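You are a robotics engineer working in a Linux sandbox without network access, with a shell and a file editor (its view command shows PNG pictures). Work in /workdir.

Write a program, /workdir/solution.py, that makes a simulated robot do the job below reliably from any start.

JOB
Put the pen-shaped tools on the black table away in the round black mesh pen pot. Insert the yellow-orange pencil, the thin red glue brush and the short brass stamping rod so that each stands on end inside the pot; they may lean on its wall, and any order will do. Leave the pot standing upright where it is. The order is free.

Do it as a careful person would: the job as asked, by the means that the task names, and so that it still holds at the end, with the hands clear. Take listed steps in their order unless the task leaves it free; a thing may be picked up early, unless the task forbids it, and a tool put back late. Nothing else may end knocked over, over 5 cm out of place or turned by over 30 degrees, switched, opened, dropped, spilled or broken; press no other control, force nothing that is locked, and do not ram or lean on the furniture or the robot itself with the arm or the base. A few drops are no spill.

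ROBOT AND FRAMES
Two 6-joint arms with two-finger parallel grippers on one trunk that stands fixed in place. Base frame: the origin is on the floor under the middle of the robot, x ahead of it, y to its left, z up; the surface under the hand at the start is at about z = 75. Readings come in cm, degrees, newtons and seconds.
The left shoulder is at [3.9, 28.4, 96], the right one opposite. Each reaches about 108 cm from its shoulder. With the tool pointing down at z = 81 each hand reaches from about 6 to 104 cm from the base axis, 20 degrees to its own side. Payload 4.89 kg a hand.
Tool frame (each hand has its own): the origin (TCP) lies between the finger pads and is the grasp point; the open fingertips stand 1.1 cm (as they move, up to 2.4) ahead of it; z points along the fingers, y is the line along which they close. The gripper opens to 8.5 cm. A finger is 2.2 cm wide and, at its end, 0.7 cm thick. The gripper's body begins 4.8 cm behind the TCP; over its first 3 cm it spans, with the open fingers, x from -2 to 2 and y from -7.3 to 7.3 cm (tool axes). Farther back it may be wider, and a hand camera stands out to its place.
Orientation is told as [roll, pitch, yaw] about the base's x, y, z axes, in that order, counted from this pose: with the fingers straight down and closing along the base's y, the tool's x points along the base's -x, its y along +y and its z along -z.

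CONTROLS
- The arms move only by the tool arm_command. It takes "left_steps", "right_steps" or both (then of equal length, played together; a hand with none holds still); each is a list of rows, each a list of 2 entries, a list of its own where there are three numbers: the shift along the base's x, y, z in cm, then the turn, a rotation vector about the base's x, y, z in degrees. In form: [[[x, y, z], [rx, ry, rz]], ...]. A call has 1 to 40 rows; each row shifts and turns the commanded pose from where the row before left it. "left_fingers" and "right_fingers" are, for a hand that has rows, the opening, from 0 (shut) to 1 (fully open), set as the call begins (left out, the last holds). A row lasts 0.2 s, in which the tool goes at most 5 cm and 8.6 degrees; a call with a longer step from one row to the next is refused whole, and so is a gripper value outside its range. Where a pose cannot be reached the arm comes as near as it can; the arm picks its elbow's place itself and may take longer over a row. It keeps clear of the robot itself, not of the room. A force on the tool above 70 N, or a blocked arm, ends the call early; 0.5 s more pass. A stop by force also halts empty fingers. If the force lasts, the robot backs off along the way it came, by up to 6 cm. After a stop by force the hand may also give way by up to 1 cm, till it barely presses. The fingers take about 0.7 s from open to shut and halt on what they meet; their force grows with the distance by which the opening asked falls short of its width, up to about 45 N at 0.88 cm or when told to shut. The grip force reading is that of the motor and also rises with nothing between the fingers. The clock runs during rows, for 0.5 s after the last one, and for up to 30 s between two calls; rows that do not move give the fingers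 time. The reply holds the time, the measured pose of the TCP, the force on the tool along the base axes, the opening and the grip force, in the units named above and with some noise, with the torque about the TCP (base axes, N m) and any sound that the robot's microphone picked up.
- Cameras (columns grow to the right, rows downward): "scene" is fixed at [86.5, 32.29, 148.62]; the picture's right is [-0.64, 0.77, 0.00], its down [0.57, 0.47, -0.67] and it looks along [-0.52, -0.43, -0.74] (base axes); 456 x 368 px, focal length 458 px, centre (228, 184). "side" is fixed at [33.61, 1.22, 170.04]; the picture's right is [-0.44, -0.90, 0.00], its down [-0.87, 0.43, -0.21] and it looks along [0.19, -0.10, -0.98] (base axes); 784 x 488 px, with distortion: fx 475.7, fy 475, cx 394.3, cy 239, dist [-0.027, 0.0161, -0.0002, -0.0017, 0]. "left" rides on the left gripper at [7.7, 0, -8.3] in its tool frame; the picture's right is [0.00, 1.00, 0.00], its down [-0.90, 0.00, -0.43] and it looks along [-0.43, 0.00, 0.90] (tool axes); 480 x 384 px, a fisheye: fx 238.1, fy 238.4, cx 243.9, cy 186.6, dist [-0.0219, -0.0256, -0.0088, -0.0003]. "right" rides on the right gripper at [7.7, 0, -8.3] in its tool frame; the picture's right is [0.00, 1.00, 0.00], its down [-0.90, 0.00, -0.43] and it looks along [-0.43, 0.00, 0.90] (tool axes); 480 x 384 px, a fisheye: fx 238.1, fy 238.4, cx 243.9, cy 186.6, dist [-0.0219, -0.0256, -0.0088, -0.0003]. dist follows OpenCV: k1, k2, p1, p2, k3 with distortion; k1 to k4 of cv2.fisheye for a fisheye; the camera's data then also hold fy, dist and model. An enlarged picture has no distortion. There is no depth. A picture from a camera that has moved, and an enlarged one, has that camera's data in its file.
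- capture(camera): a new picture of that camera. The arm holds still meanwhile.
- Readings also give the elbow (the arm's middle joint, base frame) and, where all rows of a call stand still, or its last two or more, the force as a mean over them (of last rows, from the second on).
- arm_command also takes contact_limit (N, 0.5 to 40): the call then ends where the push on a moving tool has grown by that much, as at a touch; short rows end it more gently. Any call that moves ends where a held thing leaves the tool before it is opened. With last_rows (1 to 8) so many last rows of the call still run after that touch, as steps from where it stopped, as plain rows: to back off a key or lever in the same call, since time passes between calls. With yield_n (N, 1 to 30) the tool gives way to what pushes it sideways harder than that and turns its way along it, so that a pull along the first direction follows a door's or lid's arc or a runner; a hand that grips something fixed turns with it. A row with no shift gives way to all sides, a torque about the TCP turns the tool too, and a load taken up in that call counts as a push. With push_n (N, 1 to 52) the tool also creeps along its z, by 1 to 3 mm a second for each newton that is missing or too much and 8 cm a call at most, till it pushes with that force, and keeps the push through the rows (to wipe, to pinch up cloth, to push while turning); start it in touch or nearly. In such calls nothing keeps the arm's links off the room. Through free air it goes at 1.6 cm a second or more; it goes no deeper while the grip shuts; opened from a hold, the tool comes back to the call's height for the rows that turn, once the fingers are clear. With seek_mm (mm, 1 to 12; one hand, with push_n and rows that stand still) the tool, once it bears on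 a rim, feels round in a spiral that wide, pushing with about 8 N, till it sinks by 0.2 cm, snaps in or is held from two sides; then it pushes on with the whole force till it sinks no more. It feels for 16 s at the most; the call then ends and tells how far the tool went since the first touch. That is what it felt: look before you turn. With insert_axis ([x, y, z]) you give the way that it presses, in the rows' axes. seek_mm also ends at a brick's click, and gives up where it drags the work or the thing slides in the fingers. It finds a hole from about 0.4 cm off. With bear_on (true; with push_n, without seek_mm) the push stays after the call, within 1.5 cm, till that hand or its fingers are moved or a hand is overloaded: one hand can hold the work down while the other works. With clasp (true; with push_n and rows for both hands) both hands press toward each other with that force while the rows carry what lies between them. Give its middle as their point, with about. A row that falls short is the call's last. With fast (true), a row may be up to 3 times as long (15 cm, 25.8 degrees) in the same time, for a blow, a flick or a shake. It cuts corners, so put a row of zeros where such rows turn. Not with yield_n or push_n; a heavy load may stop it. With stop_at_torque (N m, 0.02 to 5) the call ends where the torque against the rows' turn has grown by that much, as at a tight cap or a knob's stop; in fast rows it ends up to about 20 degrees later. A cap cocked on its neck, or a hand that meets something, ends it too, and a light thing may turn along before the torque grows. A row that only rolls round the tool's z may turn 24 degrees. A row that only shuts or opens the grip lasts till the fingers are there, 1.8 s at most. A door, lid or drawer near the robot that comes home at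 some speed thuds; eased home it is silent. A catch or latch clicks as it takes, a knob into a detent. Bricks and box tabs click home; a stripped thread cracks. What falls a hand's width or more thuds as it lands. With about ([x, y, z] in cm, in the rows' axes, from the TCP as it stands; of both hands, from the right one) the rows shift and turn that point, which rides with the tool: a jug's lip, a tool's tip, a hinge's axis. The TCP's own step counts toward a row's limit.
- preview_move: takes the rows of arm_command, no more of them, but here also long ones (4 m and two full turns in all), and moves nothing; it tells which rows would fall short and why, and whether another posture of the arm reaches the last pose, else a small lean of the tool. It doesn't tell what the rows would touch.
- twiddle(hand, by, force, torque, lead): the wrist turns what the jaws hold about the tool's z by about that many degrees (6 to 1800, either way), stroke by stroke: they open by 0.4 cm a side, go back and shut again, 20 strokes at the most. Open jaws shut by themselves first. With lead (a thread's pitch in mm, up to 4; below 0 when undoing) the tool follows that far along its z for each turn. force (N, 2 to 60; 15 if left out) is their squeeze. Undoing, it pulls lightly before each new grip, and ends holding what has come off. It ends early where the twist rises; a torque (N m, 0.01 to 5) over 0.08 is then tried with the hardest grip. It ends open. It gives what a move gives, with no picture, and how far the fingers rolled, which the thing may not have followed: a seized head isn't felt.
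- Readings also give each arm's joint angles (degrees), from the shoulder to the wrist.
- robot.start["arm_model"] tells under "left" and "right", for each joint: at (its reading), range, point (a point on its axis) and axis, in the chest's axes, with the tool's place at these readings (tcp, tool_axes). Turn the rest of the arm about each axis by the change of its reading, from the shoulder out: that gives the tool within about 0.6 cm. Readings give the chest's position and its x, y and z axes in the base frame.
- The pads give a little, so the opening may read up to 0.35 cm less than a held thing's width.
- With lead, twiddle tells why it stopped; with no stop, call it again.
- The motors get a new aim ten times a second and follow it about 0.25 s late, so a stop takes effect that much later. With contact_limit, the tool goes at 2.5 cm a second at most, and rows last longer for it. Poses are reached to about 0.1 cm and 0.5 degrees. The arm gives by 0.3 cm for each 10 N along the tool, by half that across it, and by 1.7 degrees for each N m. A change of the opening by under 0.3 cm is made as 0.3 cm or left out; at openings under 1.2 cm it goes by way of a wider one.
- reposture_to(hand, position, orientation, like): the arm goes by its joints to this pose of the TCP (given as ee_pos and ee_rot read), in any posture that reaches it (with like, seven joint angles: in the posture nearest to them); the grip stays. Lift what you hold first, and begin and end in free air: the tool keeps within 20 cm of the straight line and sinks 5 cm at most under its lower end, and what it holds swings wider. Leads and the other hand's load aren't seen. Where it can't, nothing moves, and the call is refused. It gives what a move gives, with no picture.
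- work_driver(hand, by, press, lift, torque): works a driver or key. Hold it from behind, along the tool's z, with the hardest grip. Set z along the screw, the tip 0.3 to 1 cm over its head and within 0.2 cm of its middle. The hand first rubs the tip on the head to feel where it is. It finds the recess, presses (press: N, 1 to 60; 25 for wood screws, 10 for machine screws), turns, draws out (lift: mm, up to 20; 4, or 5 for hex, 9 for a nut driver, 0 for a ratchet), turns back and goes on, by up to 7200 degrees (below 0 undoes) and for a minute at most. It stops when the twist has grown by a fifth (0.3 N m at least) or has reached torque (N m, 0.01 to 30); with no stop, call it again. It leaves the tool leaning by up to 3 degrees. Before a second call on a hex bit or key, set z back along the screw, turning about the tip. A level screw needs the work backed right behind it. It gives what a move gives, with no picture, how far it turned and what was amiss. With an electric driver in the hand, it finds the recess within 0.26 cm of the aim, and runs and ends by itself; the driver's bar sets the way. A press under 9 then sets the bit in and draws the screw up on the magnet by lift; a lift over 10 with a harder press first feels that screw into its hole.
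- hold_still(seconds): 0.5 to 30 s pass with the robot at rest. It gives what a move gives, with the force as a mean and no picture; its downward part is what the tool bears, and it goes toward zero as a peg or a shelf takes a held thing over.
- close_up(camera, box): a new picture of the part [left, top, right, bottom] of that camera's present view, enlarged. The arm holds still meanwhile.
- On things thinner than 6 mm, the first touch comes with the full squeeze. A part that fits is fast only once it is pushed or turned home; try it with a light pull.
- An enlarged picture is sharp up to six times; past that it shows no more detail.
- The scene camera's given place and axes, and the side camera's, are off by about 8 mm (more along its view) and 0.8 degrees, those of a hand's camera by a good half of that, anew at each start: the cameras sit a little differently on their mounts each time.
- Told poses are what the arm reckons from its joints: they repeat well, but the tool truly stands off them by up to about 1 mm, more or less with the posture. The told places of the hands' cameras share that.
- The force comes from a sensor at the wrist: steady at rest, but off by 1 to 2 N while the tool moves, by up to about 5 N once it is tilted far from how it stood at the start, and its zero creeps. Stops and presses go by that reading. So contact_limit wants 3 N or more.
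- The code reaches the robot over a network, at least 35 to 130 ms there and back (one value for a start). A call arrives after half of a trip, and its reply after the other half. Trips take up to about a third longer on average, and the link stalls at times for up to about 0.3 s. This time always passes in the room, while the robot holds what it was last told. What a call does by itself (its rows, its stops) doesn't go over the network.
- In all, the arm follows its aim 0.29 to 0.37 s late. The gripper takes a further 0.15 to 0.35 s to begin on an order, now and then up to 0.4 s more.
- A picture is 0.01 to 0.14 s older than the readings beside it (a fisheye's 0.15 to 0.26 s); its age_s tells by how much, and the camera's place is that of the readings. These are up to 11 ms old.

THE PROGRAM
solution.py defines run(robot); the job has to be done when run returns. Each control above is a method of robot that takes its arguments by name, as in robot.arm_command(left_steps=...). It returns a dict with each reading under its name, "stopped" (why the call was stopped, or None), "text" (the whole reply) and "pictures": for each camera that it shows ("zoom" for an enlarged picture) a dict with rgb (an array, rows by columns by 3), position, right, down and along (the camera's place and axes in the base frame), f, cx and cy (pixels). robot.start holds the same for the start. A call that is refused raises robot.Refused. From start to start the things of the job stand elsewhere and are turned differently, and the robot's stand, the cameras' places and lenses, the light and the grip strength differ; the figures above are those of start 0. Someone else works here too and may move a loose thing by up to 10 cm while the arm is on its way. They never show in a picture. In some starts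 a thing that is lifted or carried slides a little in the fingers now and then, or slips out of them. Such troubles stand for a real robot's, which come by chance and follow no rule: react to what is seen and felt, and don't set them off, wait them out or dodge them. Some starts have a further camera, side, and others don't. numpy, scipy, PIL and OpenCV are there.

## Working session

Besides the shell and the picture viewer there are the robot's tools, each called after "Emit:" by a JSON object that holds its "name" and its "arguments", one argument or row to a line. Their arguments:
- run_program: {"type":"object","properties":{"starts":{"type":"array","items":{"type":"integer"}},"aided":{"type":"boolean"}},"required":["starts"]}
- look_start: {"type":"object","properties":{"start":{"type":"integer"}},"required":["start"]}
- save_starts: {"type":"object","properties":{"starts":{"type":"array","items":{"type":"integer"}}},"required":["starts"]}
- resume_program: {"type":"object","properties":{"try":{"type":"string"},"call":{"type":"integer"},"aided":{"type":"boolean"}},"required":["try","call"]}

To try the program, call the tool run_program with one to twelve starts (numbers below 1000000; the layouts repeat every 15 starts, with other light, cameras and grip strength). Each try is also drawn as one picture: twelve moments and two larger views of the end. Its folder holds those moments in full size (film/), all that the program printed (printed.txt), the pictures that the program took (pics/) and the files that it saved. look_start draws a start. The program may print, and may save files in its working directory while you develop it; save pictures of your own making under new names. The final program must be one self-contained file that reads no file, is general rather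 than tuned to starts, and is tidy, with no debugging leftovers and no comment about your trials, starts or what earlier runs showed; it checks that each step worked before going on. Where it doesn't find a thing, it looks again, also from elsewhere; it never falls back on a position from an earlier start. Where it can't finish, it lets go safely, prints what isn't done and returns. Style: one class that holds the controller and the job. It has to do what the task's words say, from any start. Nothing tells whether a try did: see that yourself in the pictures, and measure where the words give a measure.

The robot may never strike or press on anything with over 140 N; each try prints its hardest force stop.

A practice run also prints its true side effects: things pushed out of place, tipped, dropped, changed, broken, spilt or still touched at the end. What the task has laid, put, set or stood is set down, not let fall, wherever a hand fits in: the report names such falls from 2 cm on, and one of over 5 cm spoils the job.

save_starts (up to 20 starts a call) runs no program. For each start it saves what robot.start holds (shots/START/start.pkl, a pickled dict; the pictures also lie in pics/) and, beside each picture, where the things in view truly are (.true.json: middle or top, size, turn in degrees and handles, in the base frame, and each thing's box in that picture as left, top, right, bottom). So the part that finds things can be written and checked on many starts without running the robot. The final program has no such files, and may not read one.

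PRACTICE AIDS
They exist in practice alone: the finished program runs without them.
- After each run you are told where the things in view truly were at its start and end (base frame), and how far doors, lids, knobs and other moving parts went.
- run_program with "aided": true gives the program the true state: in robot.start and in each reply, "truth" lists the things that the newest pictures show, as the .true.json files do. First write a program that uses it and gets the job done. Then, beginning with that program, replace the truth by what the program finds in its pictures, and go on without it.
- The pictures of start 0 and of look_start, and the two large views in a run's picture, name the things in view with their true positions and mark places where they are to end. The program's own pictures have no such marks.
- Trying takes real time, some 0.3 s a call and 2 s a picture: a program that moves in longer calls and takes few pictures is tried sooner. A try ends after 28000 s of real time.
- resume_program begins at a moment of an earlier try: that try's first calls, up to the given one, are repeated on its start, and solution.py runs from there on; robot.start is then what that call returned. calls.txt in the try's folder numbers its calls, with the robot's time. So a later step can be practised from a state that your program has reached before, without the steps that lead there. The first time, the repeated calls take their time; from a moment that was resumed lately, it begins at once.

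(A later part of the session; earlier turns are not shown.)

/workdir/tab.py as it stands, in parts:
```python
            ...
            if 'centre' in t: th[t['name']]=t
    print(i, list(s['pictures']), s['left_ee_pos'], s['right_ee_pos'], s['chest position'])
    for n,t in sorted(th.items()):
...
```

View /workdir/v/m_scene.png

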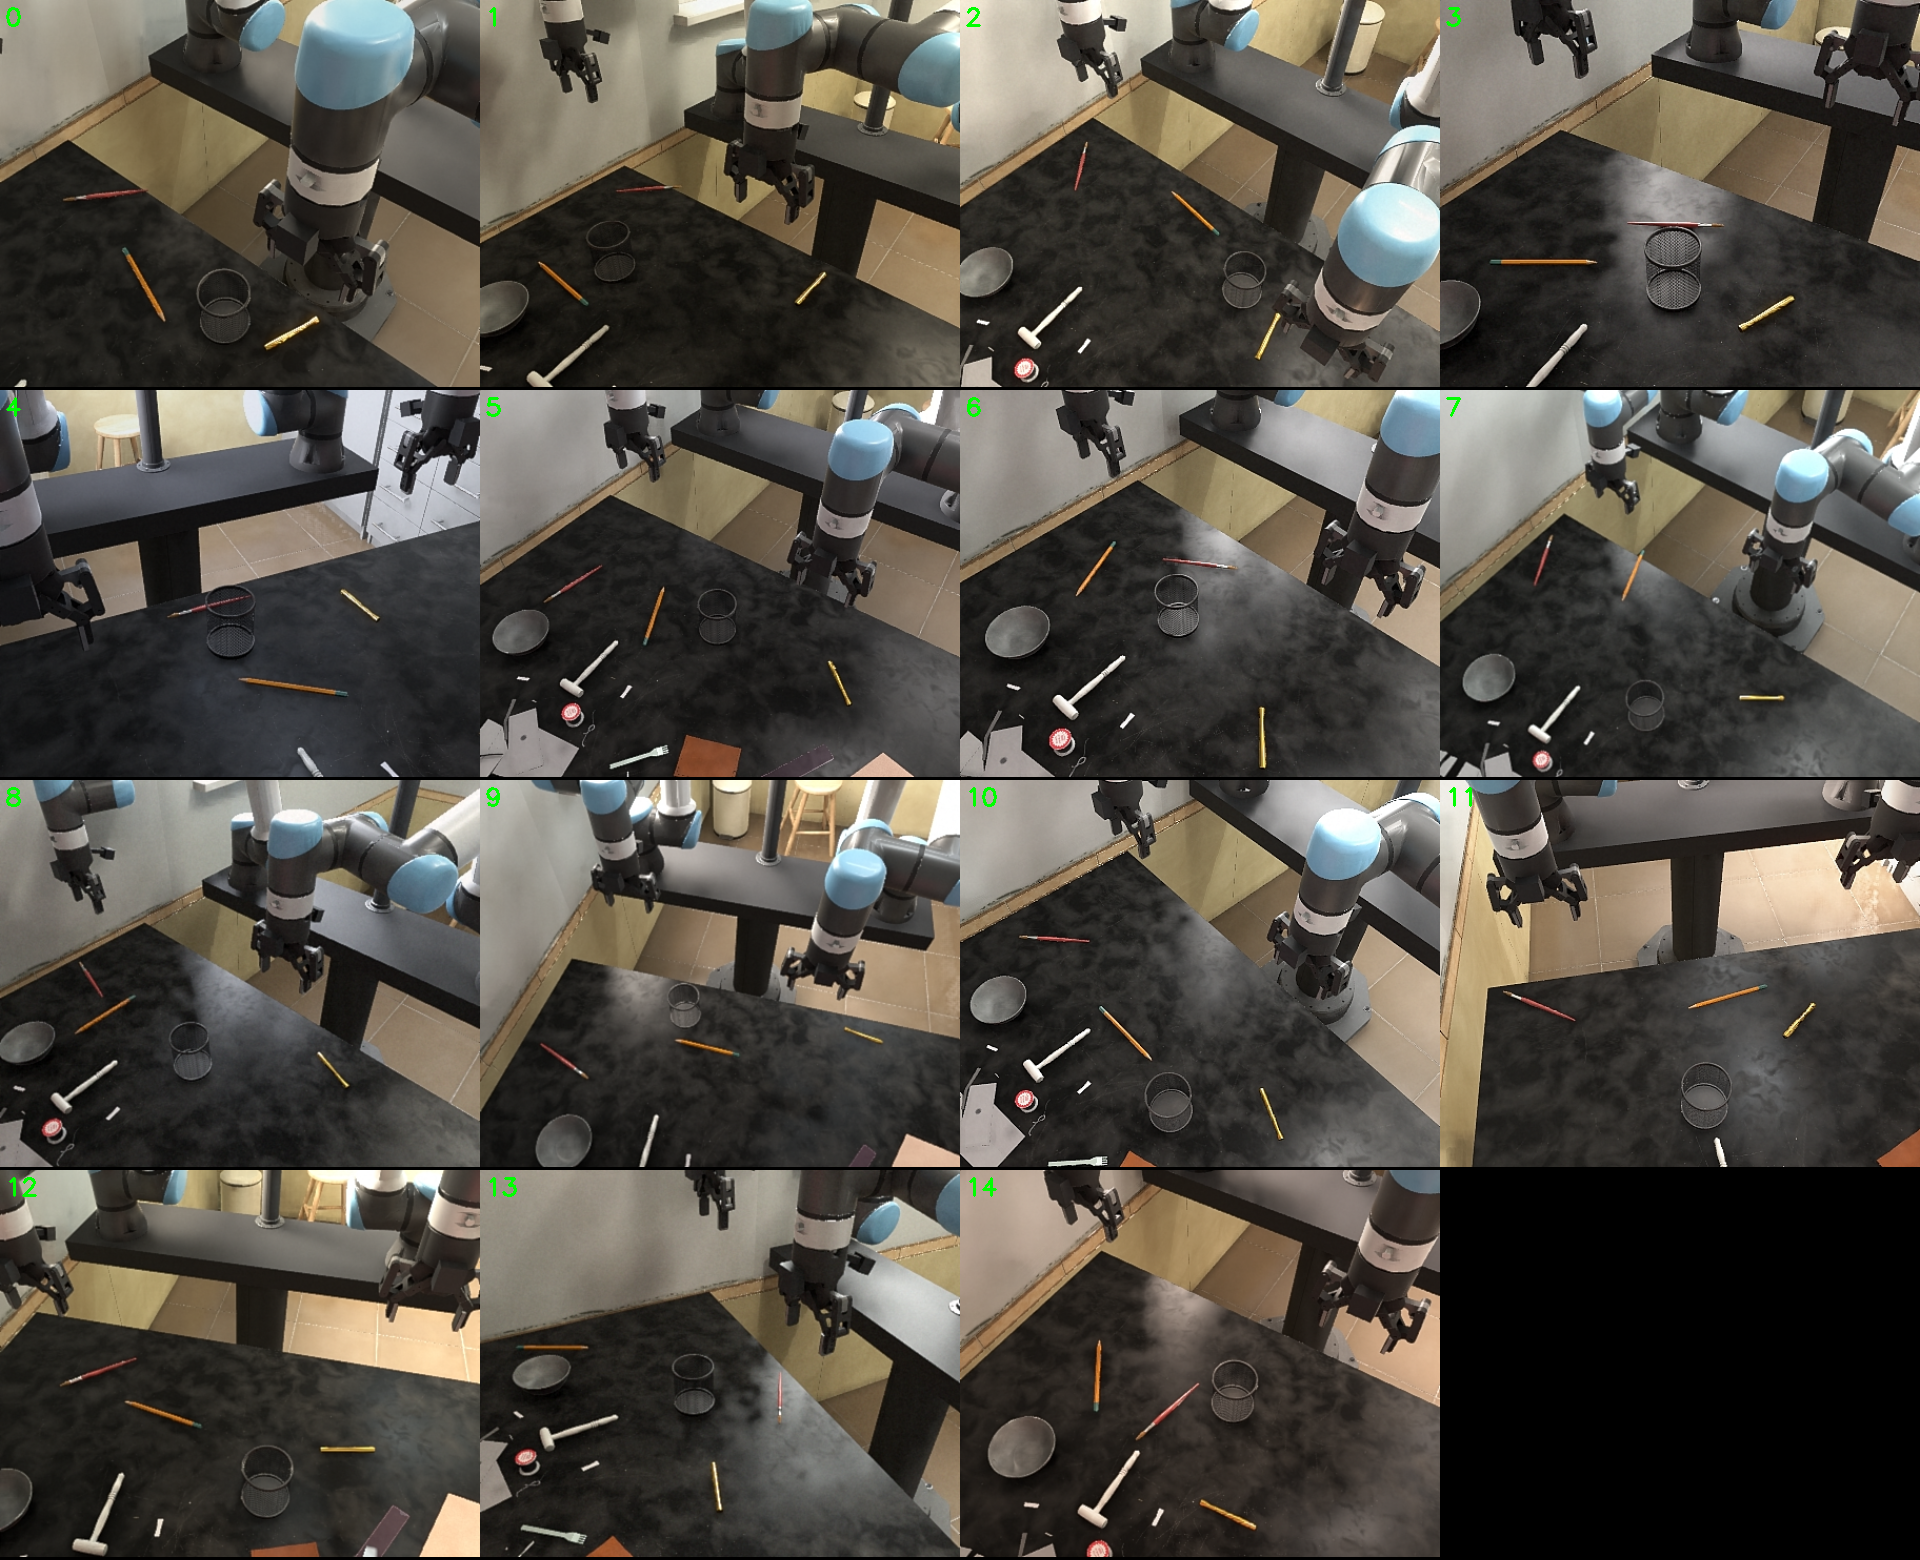

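View /workdir/v/m_left.png

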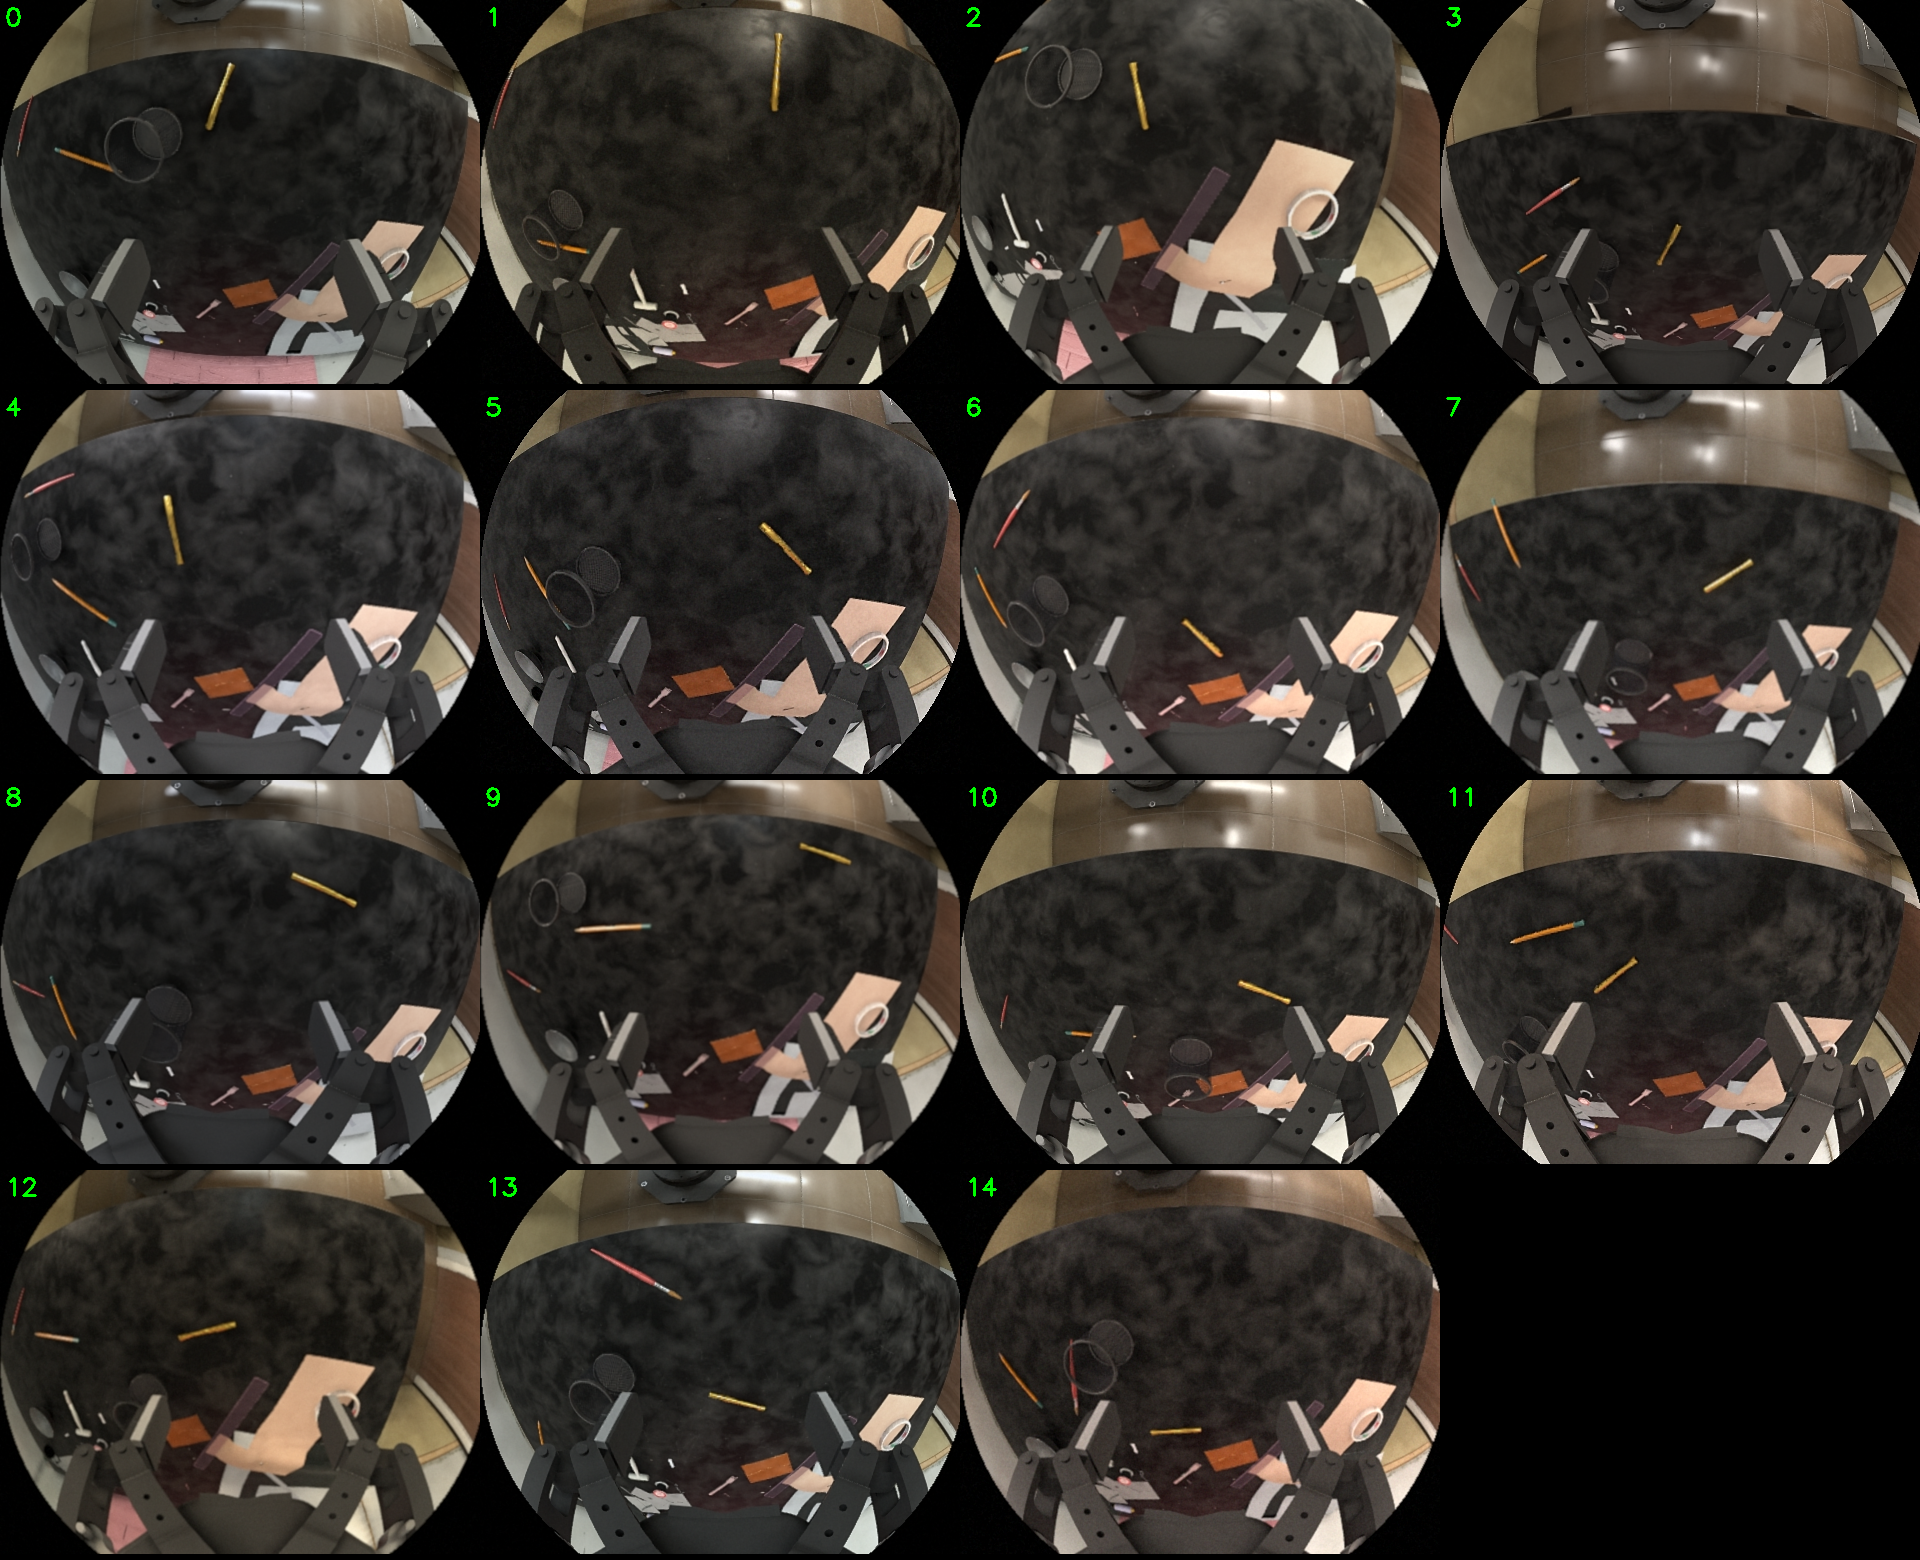

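View /workdir/v/m_side.png

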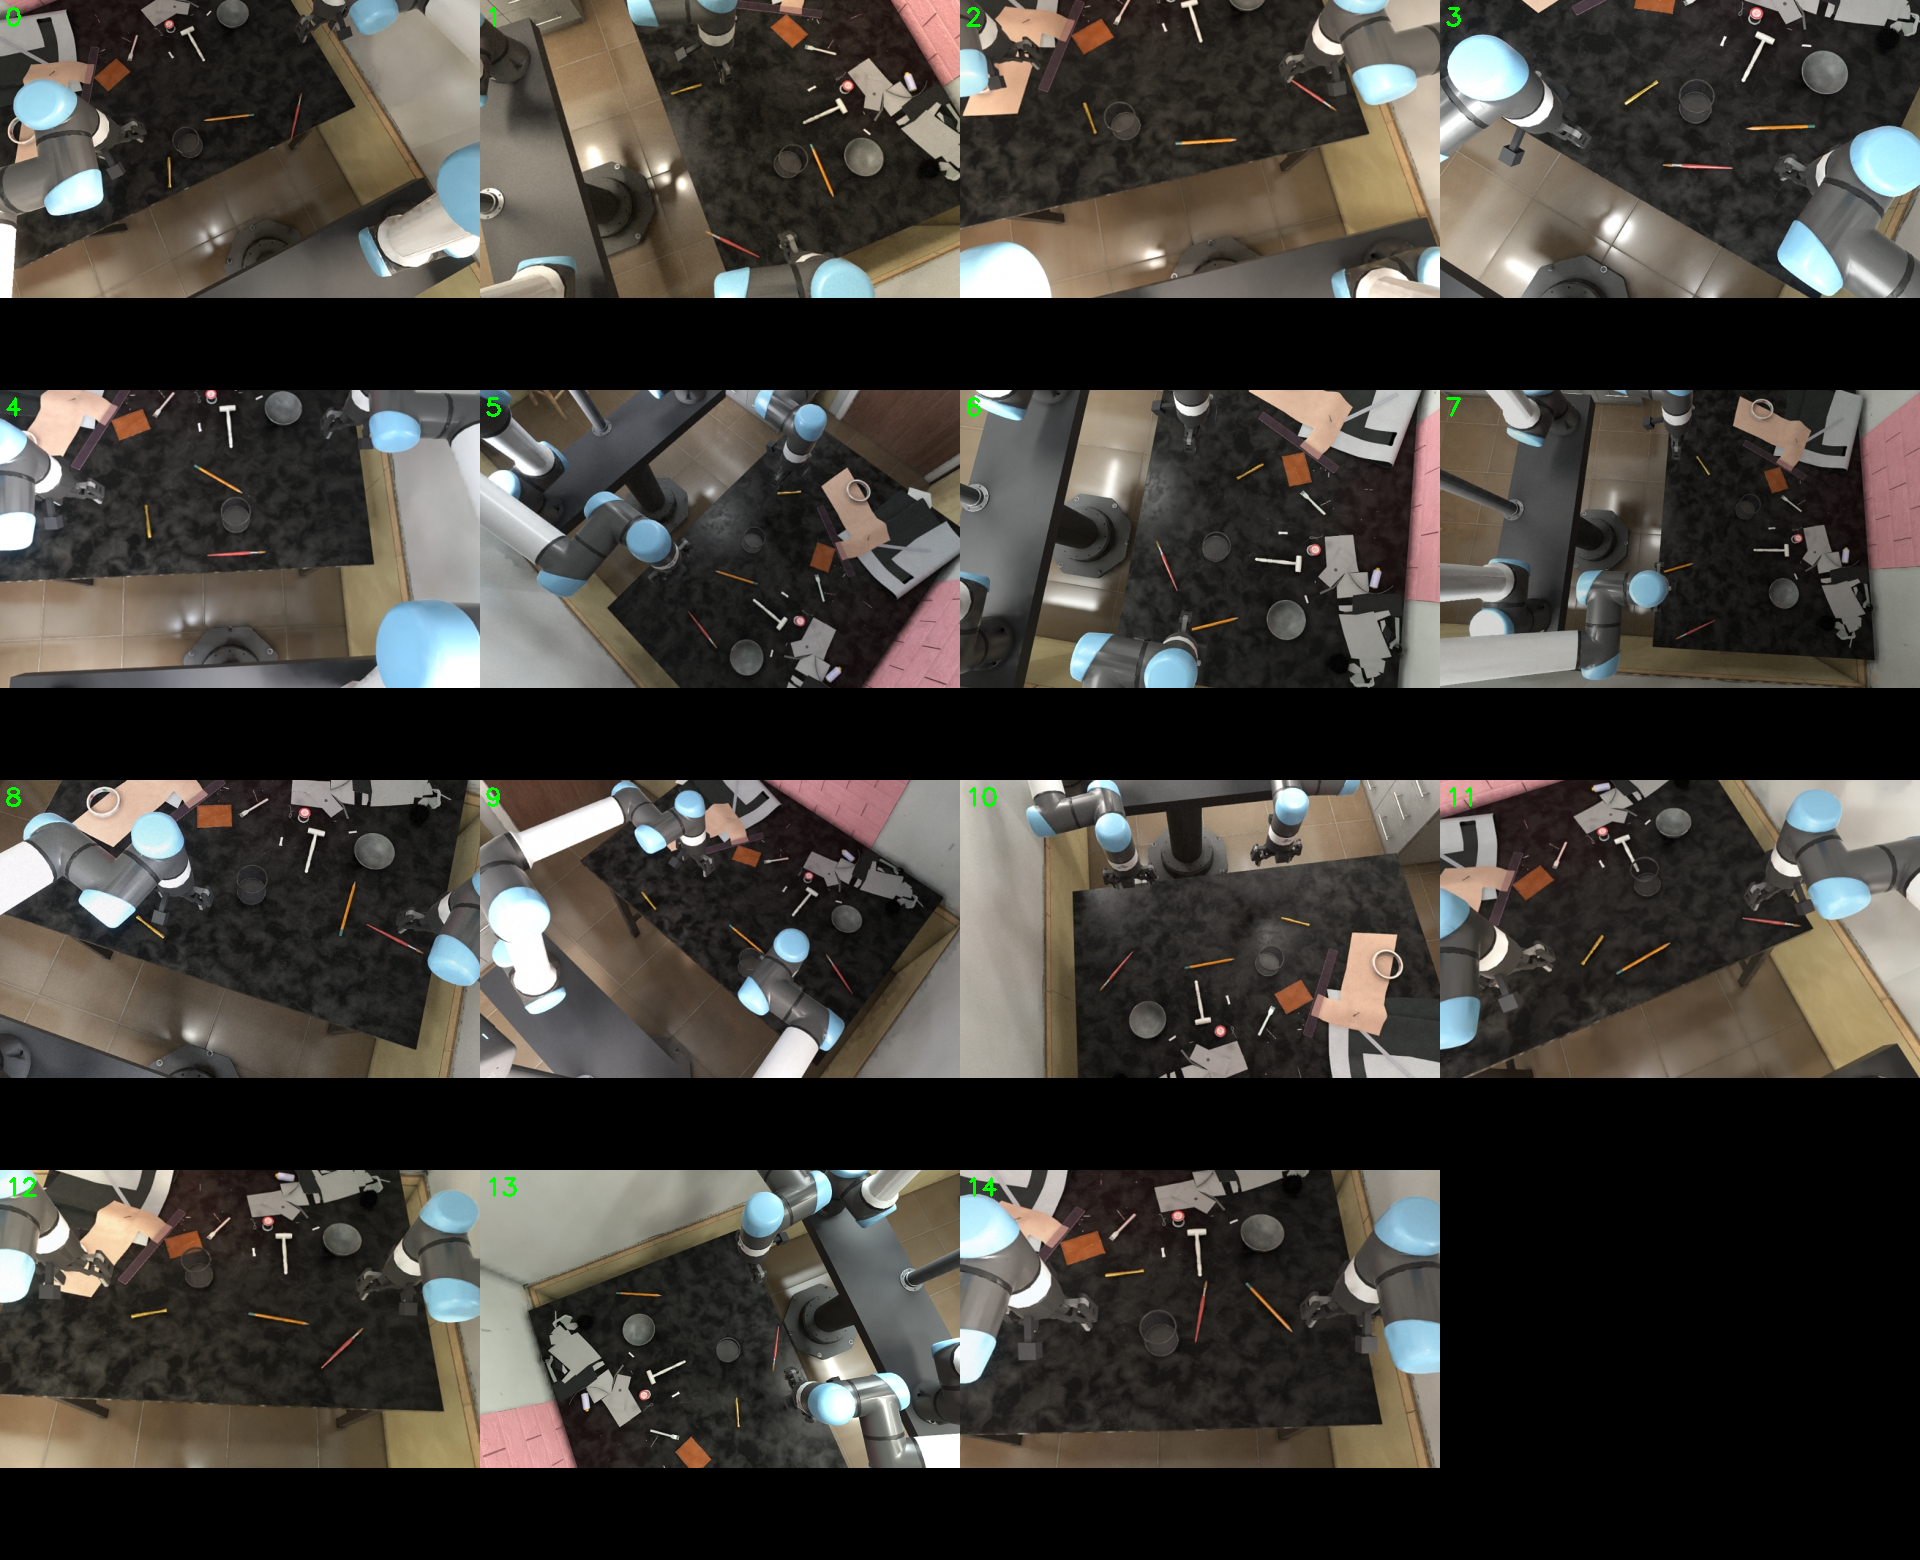

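View /workdir/v/m_right.png

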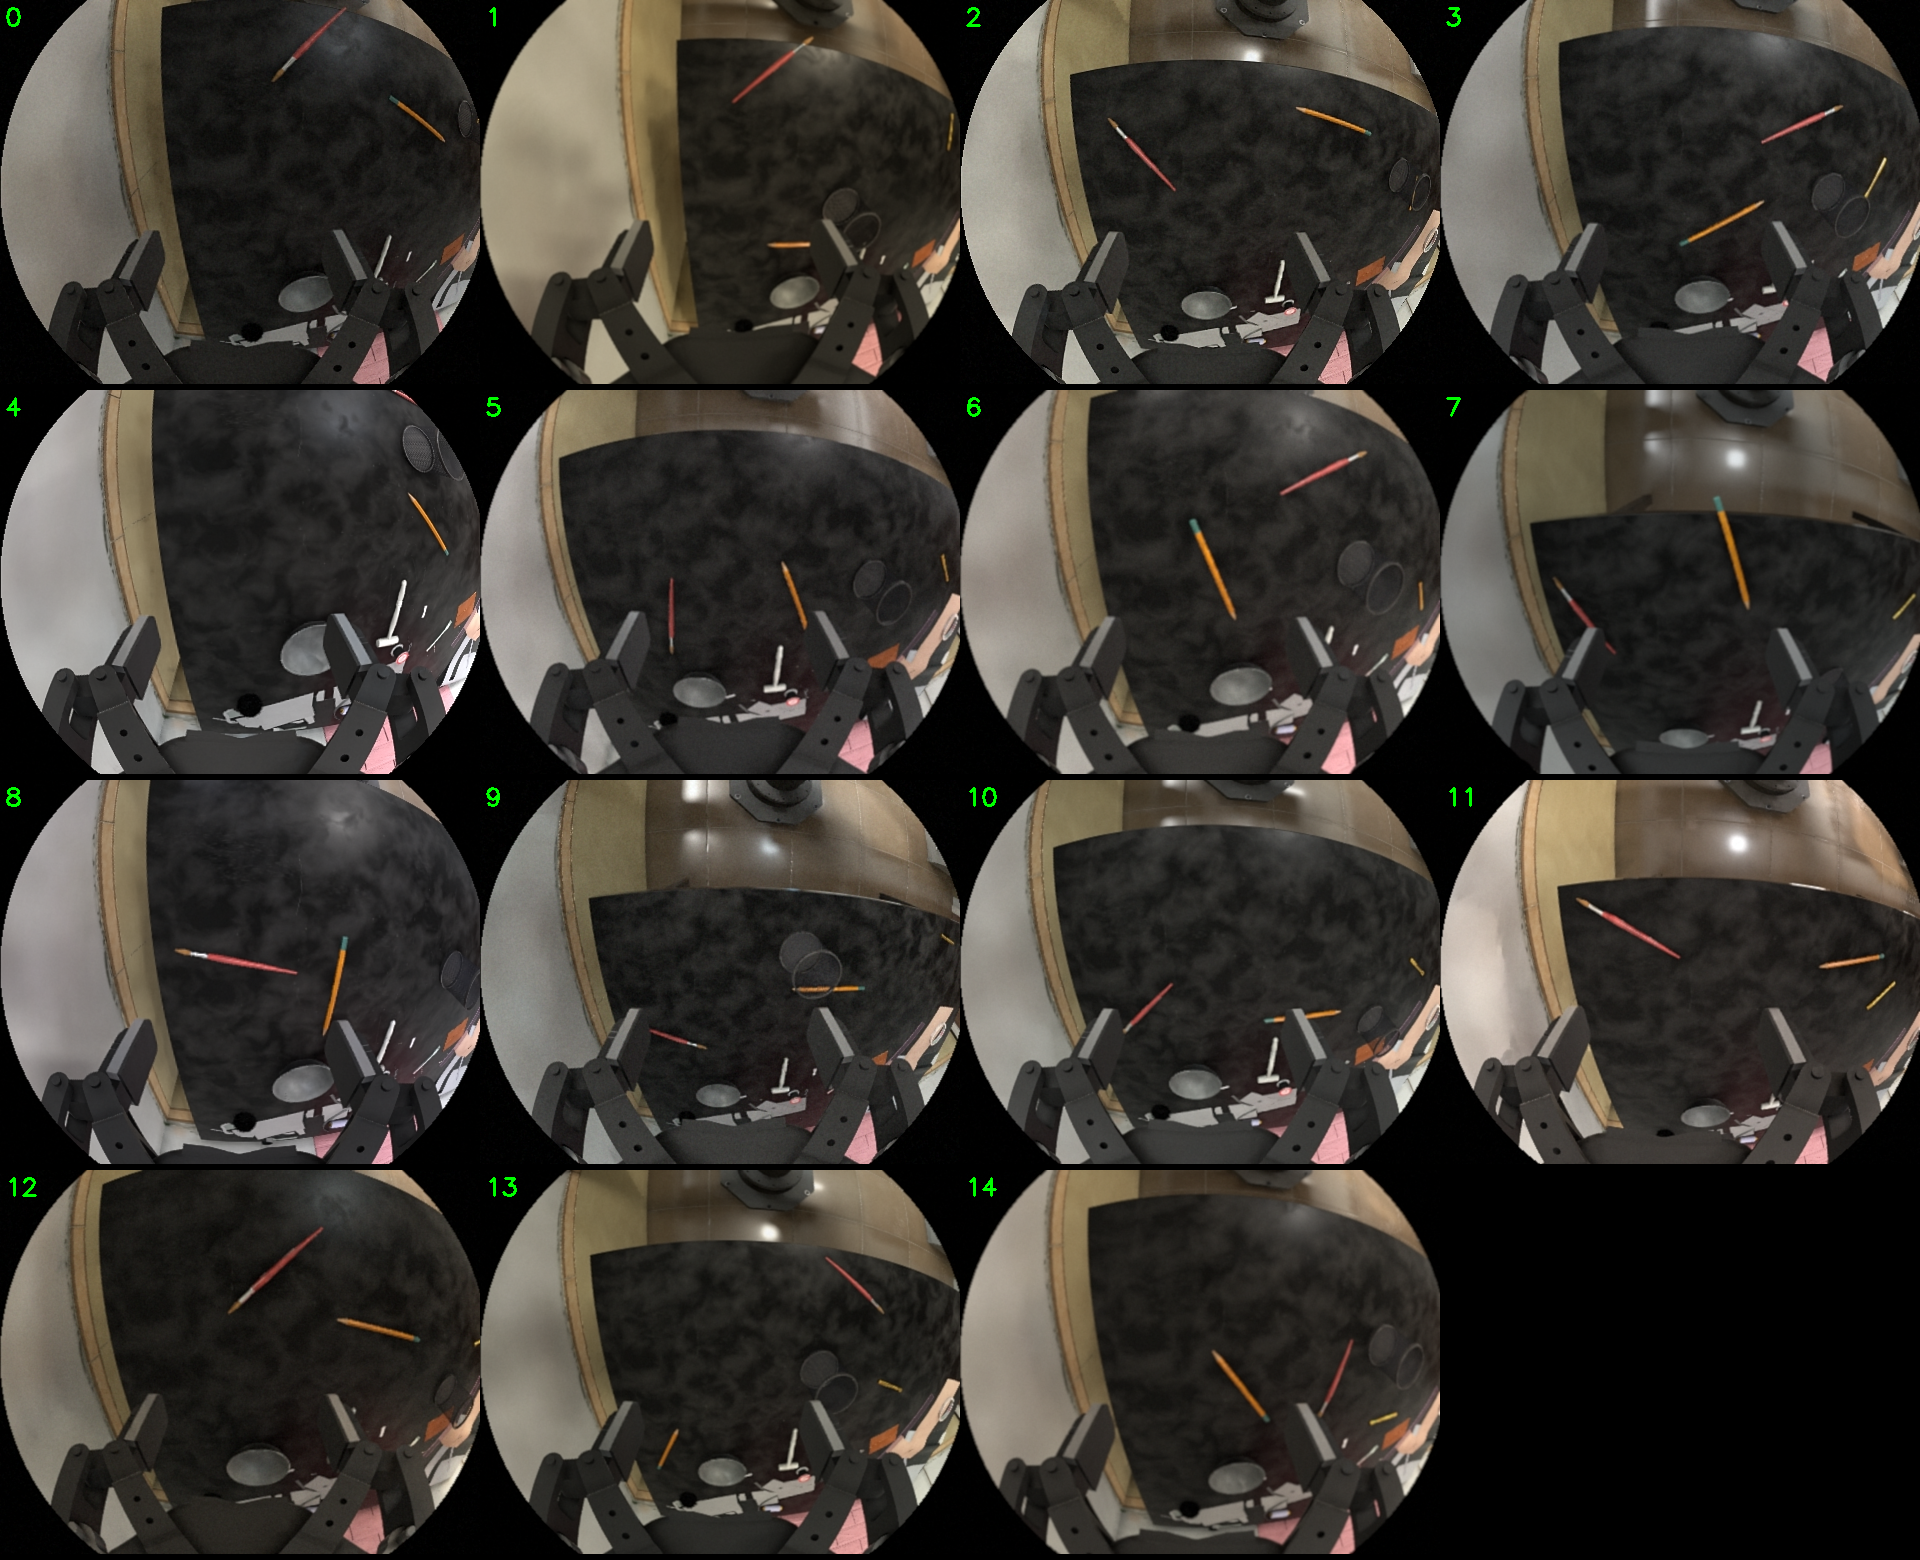

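```bash
cd /workdir; cat > solution.py <<'E'
import numpy as np, pickle, time, os
def show(tag, r):
    print('---', tag)
    for k, v in r.items():
        if k == 'pictures':
            for c, p in v.items(): print('  pic', c, {a: (b if a != 'rgb' else b.shape) for a, b in p.items()})
        elif k in ('truth','arm_model'): print('  ', k, '...')
        else: print('  ', k, repr(v)[:900])
def run(robot):
    print(os.getcwd(), [a for a in dir(robot) if not a.startswith('_')])
    print(robot.start['truth'])
    show('zoom scene', robot.close_up(camera='scene', box=[160, 240, 280, 340]))
    show('zoom left', robot.close_up(camera='left', box=[90, 90, 200, 200]))
    show('zoom left', robot.close_up(camera='left', box=[180, 55, 260, 135]))
    show('zoom right', robot.close_up(camera='right', box=[260, 0, 360, 90]))
    show('zoom right', robot.close_up(camera='right', box=[370, 80, 460, 150]))
    show('preview', robot.preview_move(left_steps=[[[0, 0, -10], [0, 0, 0]], [[90, 0, 0], [0, 0, 0]]]))
    r = robot.arm_command(left_steps=[[[1, 2, -4], [0, 0, 0]]]*5, left_fingers=0.35)
    show('move', r)
    r = robot.arm_command(left_steps=[[[0, 0, -1], [0, 0, 0]]]*4+[[[0, 0, -0.15], [0, 0, 0]]]*20, contact_limit=4)
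    show('touch', r)
    show('hold', robot.hold_still(seconds=0.5))
    r = robot.arm_command(left_steps=[[[0, 0, 2], [0, 0, 0]]]*2, left_fingers=0.0)
    show('up', r)
    show('cap', robot.capture(camera='left'))
E
```

```text
(no output)
```

Emit:
{"name": "run_program", "arguments": {
  "starts": [0],
  "aided": true
}}

```text
start 0: the program ran to its end; ended at 10 s after 11 calls; force stops 0; side effects: none; picture: runs/002_start0/film.png
truly, at the start (base frame, cm): brass flower stamp middle [54.2, 17.1, 75.5], turned -21.0 degrees; pen pot top [59.2, 7.2, 75.4], turned 10.0 degrees; glue brush middle [53.1, -29.9, 75.5], turned -40.0 degrees; pencil middle [62.7, -8.6, 75.4], turned -109.0 degrees; pen pot middle [59.2, 7.2, 79.9], turned 10.0 degrees; metal bowl middle [97.0, -26.8, 77.1], turned -90.0 degrees
truly, at the end (base frame, cm): brass flower stamp middle [54.2, 17.1, 75.5], turned -21.0 degrees; pen pot top [59.2, 7.2, 75.4], turned 10.0 degrees; glue brush middle [53.1, -29.9, 75.5], turned -40.0 degrees; pencil middle [62.7, -8.6, 75.4], turned -109.0 degrees; pen pot middle [59.2, 7.2, 79.9], turned 10.0 degrees; clear ruler middle [95.0, 31.2, 75.2], turned 151.0 degrees; leather card holder middle [95.6, 21.8, 75.1], turned -69.0 degrees; lining cloth middle [95.2, 44.4, 75.6], its own corners [[79.0, 62.6, 75.0], [76.1, 47.0, 75.0], [102.2, 26.2, 75.1], [111.7, 46.5, 75.6]], 100% lying open; double-sided tape roll middle [89.1, 55.6, 75.8], turned -90.0 degrees; metal bowl middle [97.0, -26.8, 77.1], turned -90.0 degrees; tape backing scrap middle [93.8, -0.1, 75.0], its own corners [[92.2, 0.1, 75.0], [92.3, -0.8, 75.0], [95.2, -0.3, 75.0], [95.0, 0.4, 75.0]], 100% lying open; four-prong pricking iron middle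 [102.1, 11.1, 75.2], turned -37.0 degrees
.0, -1.8]
   left_elbow [28.7, 42.01, 131.89]
   right_ee_pos [67.27, -39.0, 99.32]
   right_ee_rot [0.1, 0.0, -0.1]
   right_wrist_force [0.4, 0.2, -0.6]
   right_mean force [0.37, 0.09, -0.57]
   right_moment [-0.06, 0.06, -0.01]
   right_finger_gap 8.52
   right_gripper_force 0.0
   right_joint angles [-9.8, 17.6, 0.0, 91.7, 109.3, 90.0, -9.8]
   right_elbow [18.8, -43.5, 136.49]
   chest position [0.01, 0.01, 96.0]
   chest axes [[1.0, 0.0, 0.0], [0.0, 1.0, 0.0], [0.0, 0.0, 1.0]]
   truth ...
--- up
   stopped None
   text "clock: 10.4\nleft_ee_pos: [63.82, 30.44, 81.34]\nleft_ee_rot: [0.0, -0.1, 0.1]\nleft_wrist_force: [0.2, -0.4, -1.3]\nleft_moment: [0.05, 0.04, -0.02]\nleft_finger_gap: 0.0\nleft_gripper_force: 36.4\nleft_joint angles: [-1.8, 28.0, 0.0, 107.6, 135.6, 90.0, -1.8]\nleft_elbow: [26.0, 41.89, 133.5]\nright_ee_pos: [67.27, -38.99, 99.32]\nright_ee_rot: [0.1, 0.0, -0.1]\nright_wrist_force: [0.5, 0.1, -0.7]\nright_moment: [-0.05, 0.07, -0.01]\nright_finger_gap: 8.52\nright_gripper_force: 0.0\nright_joint angles: [-9.8, 17.6, 0.0, 91.7, 109.3, 90.0, -9.8]\nright_elbow: [18.8, -43.5, 136.49]\nleft joints allow a turn about the tool's z of: [170.0, -170.0]\nchest position: [0.01, 0.01, 96.0]\nchest axes: [[1.0, 0.0, 0.0], [0.0, 1.0, 0.0], [0.0, 0.0, 1.0]]"
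   clock 10.4
   left_ee_pos [63.82, 30.44, 81.34]
   left_ee_rot [0.0, -0.1, 0.1]
   left_wrist_force [0.2, -0.4, -1.3]
   left_moment [0.05, 0.04, -0.02]
   left_finger_gap 0.0
   left_gripper_force 36.4
   left_joint angles [-1.8, 28.0, 0.0, 107.6, 135.6, 90.0, -1.8]
   left_elbow [26.0, 41.89, 133.5]
   right_ee_pos [67.27, -38.99, 99.32]
   right_ee_rot [0.1, 0.0, -0.1]
   right_wrist_force [0.5, 0.1, -0.7]
   right_moment [-0.05, 0.07, -0.01]
   right_finger_gap 8.52
   right_gripper_force 0.0
   right_joint angles [-9.8, 17.6, 0.0, 91.7, 109.3, 90.0, -9.8]
   right_elbow [18.8, -43.5, 136.49]
   left joints allow a turn about the tool's z of [170.0, -170.0]
   chest position [0.01, 0.01, 96.0]
   chest axes [[1.0, 0.0, 0.0], [0.0, 1.0, 0.0], [0.0, 0.0, 1.0]]
   truth ...
--- cap
   stopped None
   text 'taken'
   taken ''
   truth ...
  pic left {'position': array([56.07, 30.46, 89.63]), 'right': array([0.0013, 1.    , 0.0013]), 'down': array([ 0.9024, -0.0018,  0.431 ]), 'along': array([ 4.310e-01,  6.000e-04, -9.024e-01]), 'f': 238.1, 'cx': 243.9, 'cy': 186.6, 'fy': 238.4, 'dist': array([-0.0219, -0.0256, -0.0088, -0.0003]), 'model': 'fisheye', 'age_s': 0.192, 'rgb': (384, 480, 3)}
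```

```bash
cd /workdir; ls -R runs/002_start0 | head -60; cat runs/002_start0/calls.txt | cut -c1-250; grep -v "right_\|chest\|  text \|elbow" runs/002_start0/printed.txt | cut -c1-520 | head -90; grep -A3 "^--- preview" runs/002_start0/printed.txt; grep -A2 "^--- touch" runs/002_start0/printed.txt
```

```text
runs/002_start0:
calls.txt
film
film.png
pics
printed.txt
solution.py

runs/002_start0/film:
00_0s.png
01_0s.png
02_0s.png
03_8s.png
04_8s.png
05_8s.png
06_8s.png
07_8s.png
08_8s.png
09_10s.png
10_10s.png
11_10s.png

runs/002_start0/pics:
000_left.json
000_left.png
000_right.json
000_right.png
000_scene.json
000_scene.png
000_side.json
000_side.png
001_zoom.json
001_zoom.png
002_zoom.json
002_zoom.png
003_zoom.json
003_zoom.png
004_zoom.json
004_zoom.png
005_zoom.json
005_zoom.png
012_left.json
012_left.png
1 0.1 s close_up
2 0.1 s close_up
3 0.2 s close_up
4 0.3 s close_up
5 0.3 s close_up
6 0.4 s preview_move
7 2.1 s arm_command
8 7.5 s arm_command
9 8.6 s hold_still
10 10.4 s arm_command
11 10.5 s capture
/workdir/runs/002_start0 ['Refused', 'start']
[{'name': 'brass flower stamp', 'centre': [54.2, 17.1, 75.5], 'size': [10.0, 1.0, 1.0], 'yaw': -21.0, 'tilt': 0, 'foot_top_z': [75.0, 76.0]}, {'name': 'pen pot', 'top': [59.2, 7.2, 75.4], 'size': [5.5, 5.5], 'yaw': 10.0}, {'name': 'glue brush', 'centre': [53.1, -29.9, 75.5], 'size': [17.0, 0.9, 1.0], 'yaw': -40.0, 'tilt': 0, 'foot_top_z': [75.0, 76.0]}, {'name': 'pencil', 'centre': [62.7, -8.6, 75.4], 'size': [17.6, 0.8, 0.7], 'yaw': -109.0, 'tilt': 0, 'foot_top_z': [75.0, 75.7]}, {'name': 'pen pot', 'centre': [59.
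--- zoom scene
   stopped None
   3.68 times; it has an f, cx and cy of its own ''
   truth ...
  pic zoom {'position': array([ 86.5 ,  32.29, 148.62]), 'right': array([-0.6373,  0.7706,  0.    ]), 'down': array([ 0.5722,  0.4732, -0.6698]), 'along': array([-0.5162, -0.4269, -0.7425]), 'f': 1686.7, 'cx': 257.4, 'cy': -206.1, 'age_s': 0.087, 'rgb': (368, 456, 3)}
--- zoom left
   stopped None
   3.08 times; it has an f, cx and cy of its own ''
   truth ...
  pic zoom {'position': array([ 51.12,  20.51, 111.57]), 'right': array([0.0012, 1.    , 0.0011]), 'down': array([ 0.9029, -0.0016,  0.4299]), 'along': array([ 4.299e-01,  4.000e-04, -9.029e-01]), 'f': 732.5, 'cx': 616.8, 'cy': 408.7, 'age_s': 0.186, 'rgb': (480, 480, 3)}
--- zoom left
   stopped None
   4.75 times; it has an f, cx and cy of its own ''
   truth ...
  pic zoom {'position': array([ 51.12,  20.51, 111.57]), 'right': array([0.0012, 1.    , 0.0012]), 'down': array([ 0.9029, -0.0016,  0.4299]), 'along': array([ 4.299e-01,  5.000e-04, -9.029e-01]), 'f': 1131.7, 'cx': 374.0, 'cy': 729.3, 'age_s': 0.189, 'rgb': (480, 480, 3)}
--- zoom right
   stopped None
   2.48 times; it has an f, cx and cy of its own ''
   truth ...
  pic zoom {'position': array([ 59.62, -39.05, 107.6 ]), 'right': array([0.003 , 1.    , 0.0026]), 'down': array([ 0.903 , -0.0039,  0.4298]), 'along': array([ 0.4298,  0.001 , -0.903 ]), 'f': 591.2, 'cx': -10.6, 'cy': 735.2, 'age_s': 0.236, 'rgb': (480, 480, 3)}
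--- zoom right
   stopped None
   1.73 times; it has an f, cx and cy of its own ''
   truth ...
  pic zoom {'position': array([ 59.62, -39.05, 107.6 ]), 'right': array([0.003 , 1.    , 0.0026]), 'down': array([ 0.903 , -0.0038,  0.4297]), 'along': array([ 0.4297,  0.001 , -0.903 ]), 'f': 412.1, 'cx': -246.7, 'cy': 454.6, 'age_s': 0.229, 'rgb': (480, 480, 3)}
--- preview
   stopped None
   left hand would fall short 'row 2 (row 2: joint 3 at its end (1 is at the shoulder); short by 55.6 cm and 0.0 degrees; no clear posture reaches the last pose from here)'
   truth ...
--- move
   stopped None
   clock 2.1
   left_ee_pos [63.91, 30.48, 83.31]
   left_ee_rot [-0.1, 0.0, 0.0]
   left_wrist_force [0.1, -0.8, 0.1]
   left_moment [0.13, 0.02, 0.01]
   left_finger_gap 2.97
   left_gripper_force 0.1
   left_joint angles [-1.9, 26.1, 0.0, 106.7, 132.8, 89.9, -1.9]
   left joints allow a turn about the tool's z of [170.0, -170.0]
   truth ...
--- touch
   stopped "stopped in row 20 (left hand): the force on the tool changed by as much as was asked; the commanded pose now lies on the row's line, as far along as the tool got"
   clock 7.5
   left_ee_pos [63.84, 30.42, 77.35]
   left_ee_rot [0.0, 0.0, 0.1]
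   left_wrist_force [0.9, 0.1, 0.6]
   left_moment [0.01, 0.11, 0.02]
   left_finger_gap 2.97
   left_gripper_force 0.1
   left_joint angles [-1.8, 32.3, 0.0, 108.6, 140.9, 90.0, -1.8]
   left joints allow a turn about the tool's z of [170.0, -170.0]
   stopped in row 20 (left hand) "the force on the tool changed by as much as was asked; the commanded pose now lies on the row's line, as far along as the tool got"
   truth ...
--- hold
   stopped None
   clock 8.6
   left_ee_pos [63.84, 30.42, 77.35]
   left_ee_rot [0.0, -0.1, 0.1]
   left_wrist_force [0.4, 0.1, -0.2]
   left_mean force [0.36, 0.07, -0.03]
   left_moment [-0.01, 0.07, 0.01]
   left_finger_gap 2.97
   left_gripper_force 0.1
   left_joint angles [-1.8, 32.3, 0.0, 108.6, 140.9, 90.0, -1.8]
   truth ...
--- up
   stopped None
   clock 10.4
   left_ee_pos [63.82, 30.44, 81.34]
   left_ee_rot [0.0, -0.1, 0.1]
   left_wrist_force [0.2, -0.4, -1.3]
   left_moment [0.05, 0.04, -0.02]
   left_finger_gap 0.0
   left_gripper_force 36.4
   left_joint angles [-1.8, 28.0, 0.0, 107.6, 135.6, 90.0, -1.8]
   left joints allow a turn about the tool's z of [170.0, -170.0]
   truth ...
--- cap
   stopped None
   taken ''
   truth ...
  pic left {'position': array([56.07, 30.46, 89.63]), 'right': array([0.0013, 1.    , 0.0013]), 'down': array([ 0.9024, -0.0018,  0.431 ]), 'along': array([ 4.310e-01,  6.000e-04, -9.024e-01]), 'f': 238.1, 'cx': 243.9, 'cy': 186.6, 'fy': 238.4, 'dist': array([-0.0219, -0.0256, -0.0088, -0.0003]), 'model': 'fisheye', 'age_s': 0.192, 'rgb': (384, 480, 3)}
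--- preview
   stopped None
   text 'left hand would fall short: row 2 (row 2: joint 3 at its end (1 is at the shoulder); short by 55.6 cm and 0.0 degrees; no clear posture reaches the last pose from here)'
   left hand would fall short 'row 2 (row 2: joint 3 at its end (1 is at the shoulder); short by 55.6 cm and 0.0 degrees; no clear posture reaches the last pose from here)'
--- touch
   stopped "stopped in row 20 (left hand): the force on the tool changed by as much as was asked; the commanded pose now lies on the row's line, as far along as the tool got"
   text "clock: 7.5\nleft_ee_pos: [63.84, 30.42, 77.35]\nleft_ee_rot: [0.0, 0.0, 0.1]\nleft_wrist_force: [0.9, 0.1, 0.6]\nleft_moment: [0.01, 0.11, 0.02]\nleft_finger_gap: 2.97\nleft_gripper_force: 0.1\nleft_joint angles: [-1.8, 32.3, 0.0, 108.6, 140.9, 90.0, -1.8]\nleft_elbow: [28.7, 42.01, 131.89]\nright_ee_pos: [67.27, -39.0, 99.32]\nright_ee_rot: [0.1, 0.0, -0.1]\nright_wrist_force: [0.4, 0.2, -0.6]\nright_moment: [-0.05, 0.05, -0.01]\nright_finger_gap: 8.52\nright_gripper_force: 0.0\nright_joint angles: [-9.8, 17.6, 0.0, 91.7, 109.3, 90.0, -9.8]\nright_elbow: [18.8, -43.5, 136.49]\nleft joints allow a turn about the tool's z of: [170.0, -170.0]\nchest position: [0.01, 0.01, 96.0]\nchest axes: [[1.0, 0.0, 0.0], [0.0, 1.0, 0.0], [0.0, 0.0, 1.0]]\nstopped in row 20 (left hand): the force on the tool changed by as much as was asked; the commanded pose now lies on the row's line, as far along as
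```

```bash
cd /workdir; python3 - <<'E'
import cv2, numpy as np
ims=[cv2.imread(f'runs/002_start0/pics/{n}.png') for n in ['001_zoom','002_zoom','003_zoom','004_zoom','005_zoom','012_left']]
out=[]
for im in ims:
    c=np.zeros((480,480,3),np.uint8); c[:im.shape[0],:im.shape[1]]=im; out.append(c)
cv2.imwrite('v/a.png',np.vstack([np.hstack(out[:3]),np.hstack(out[3:])]))
E
```

```text
(no output)
```

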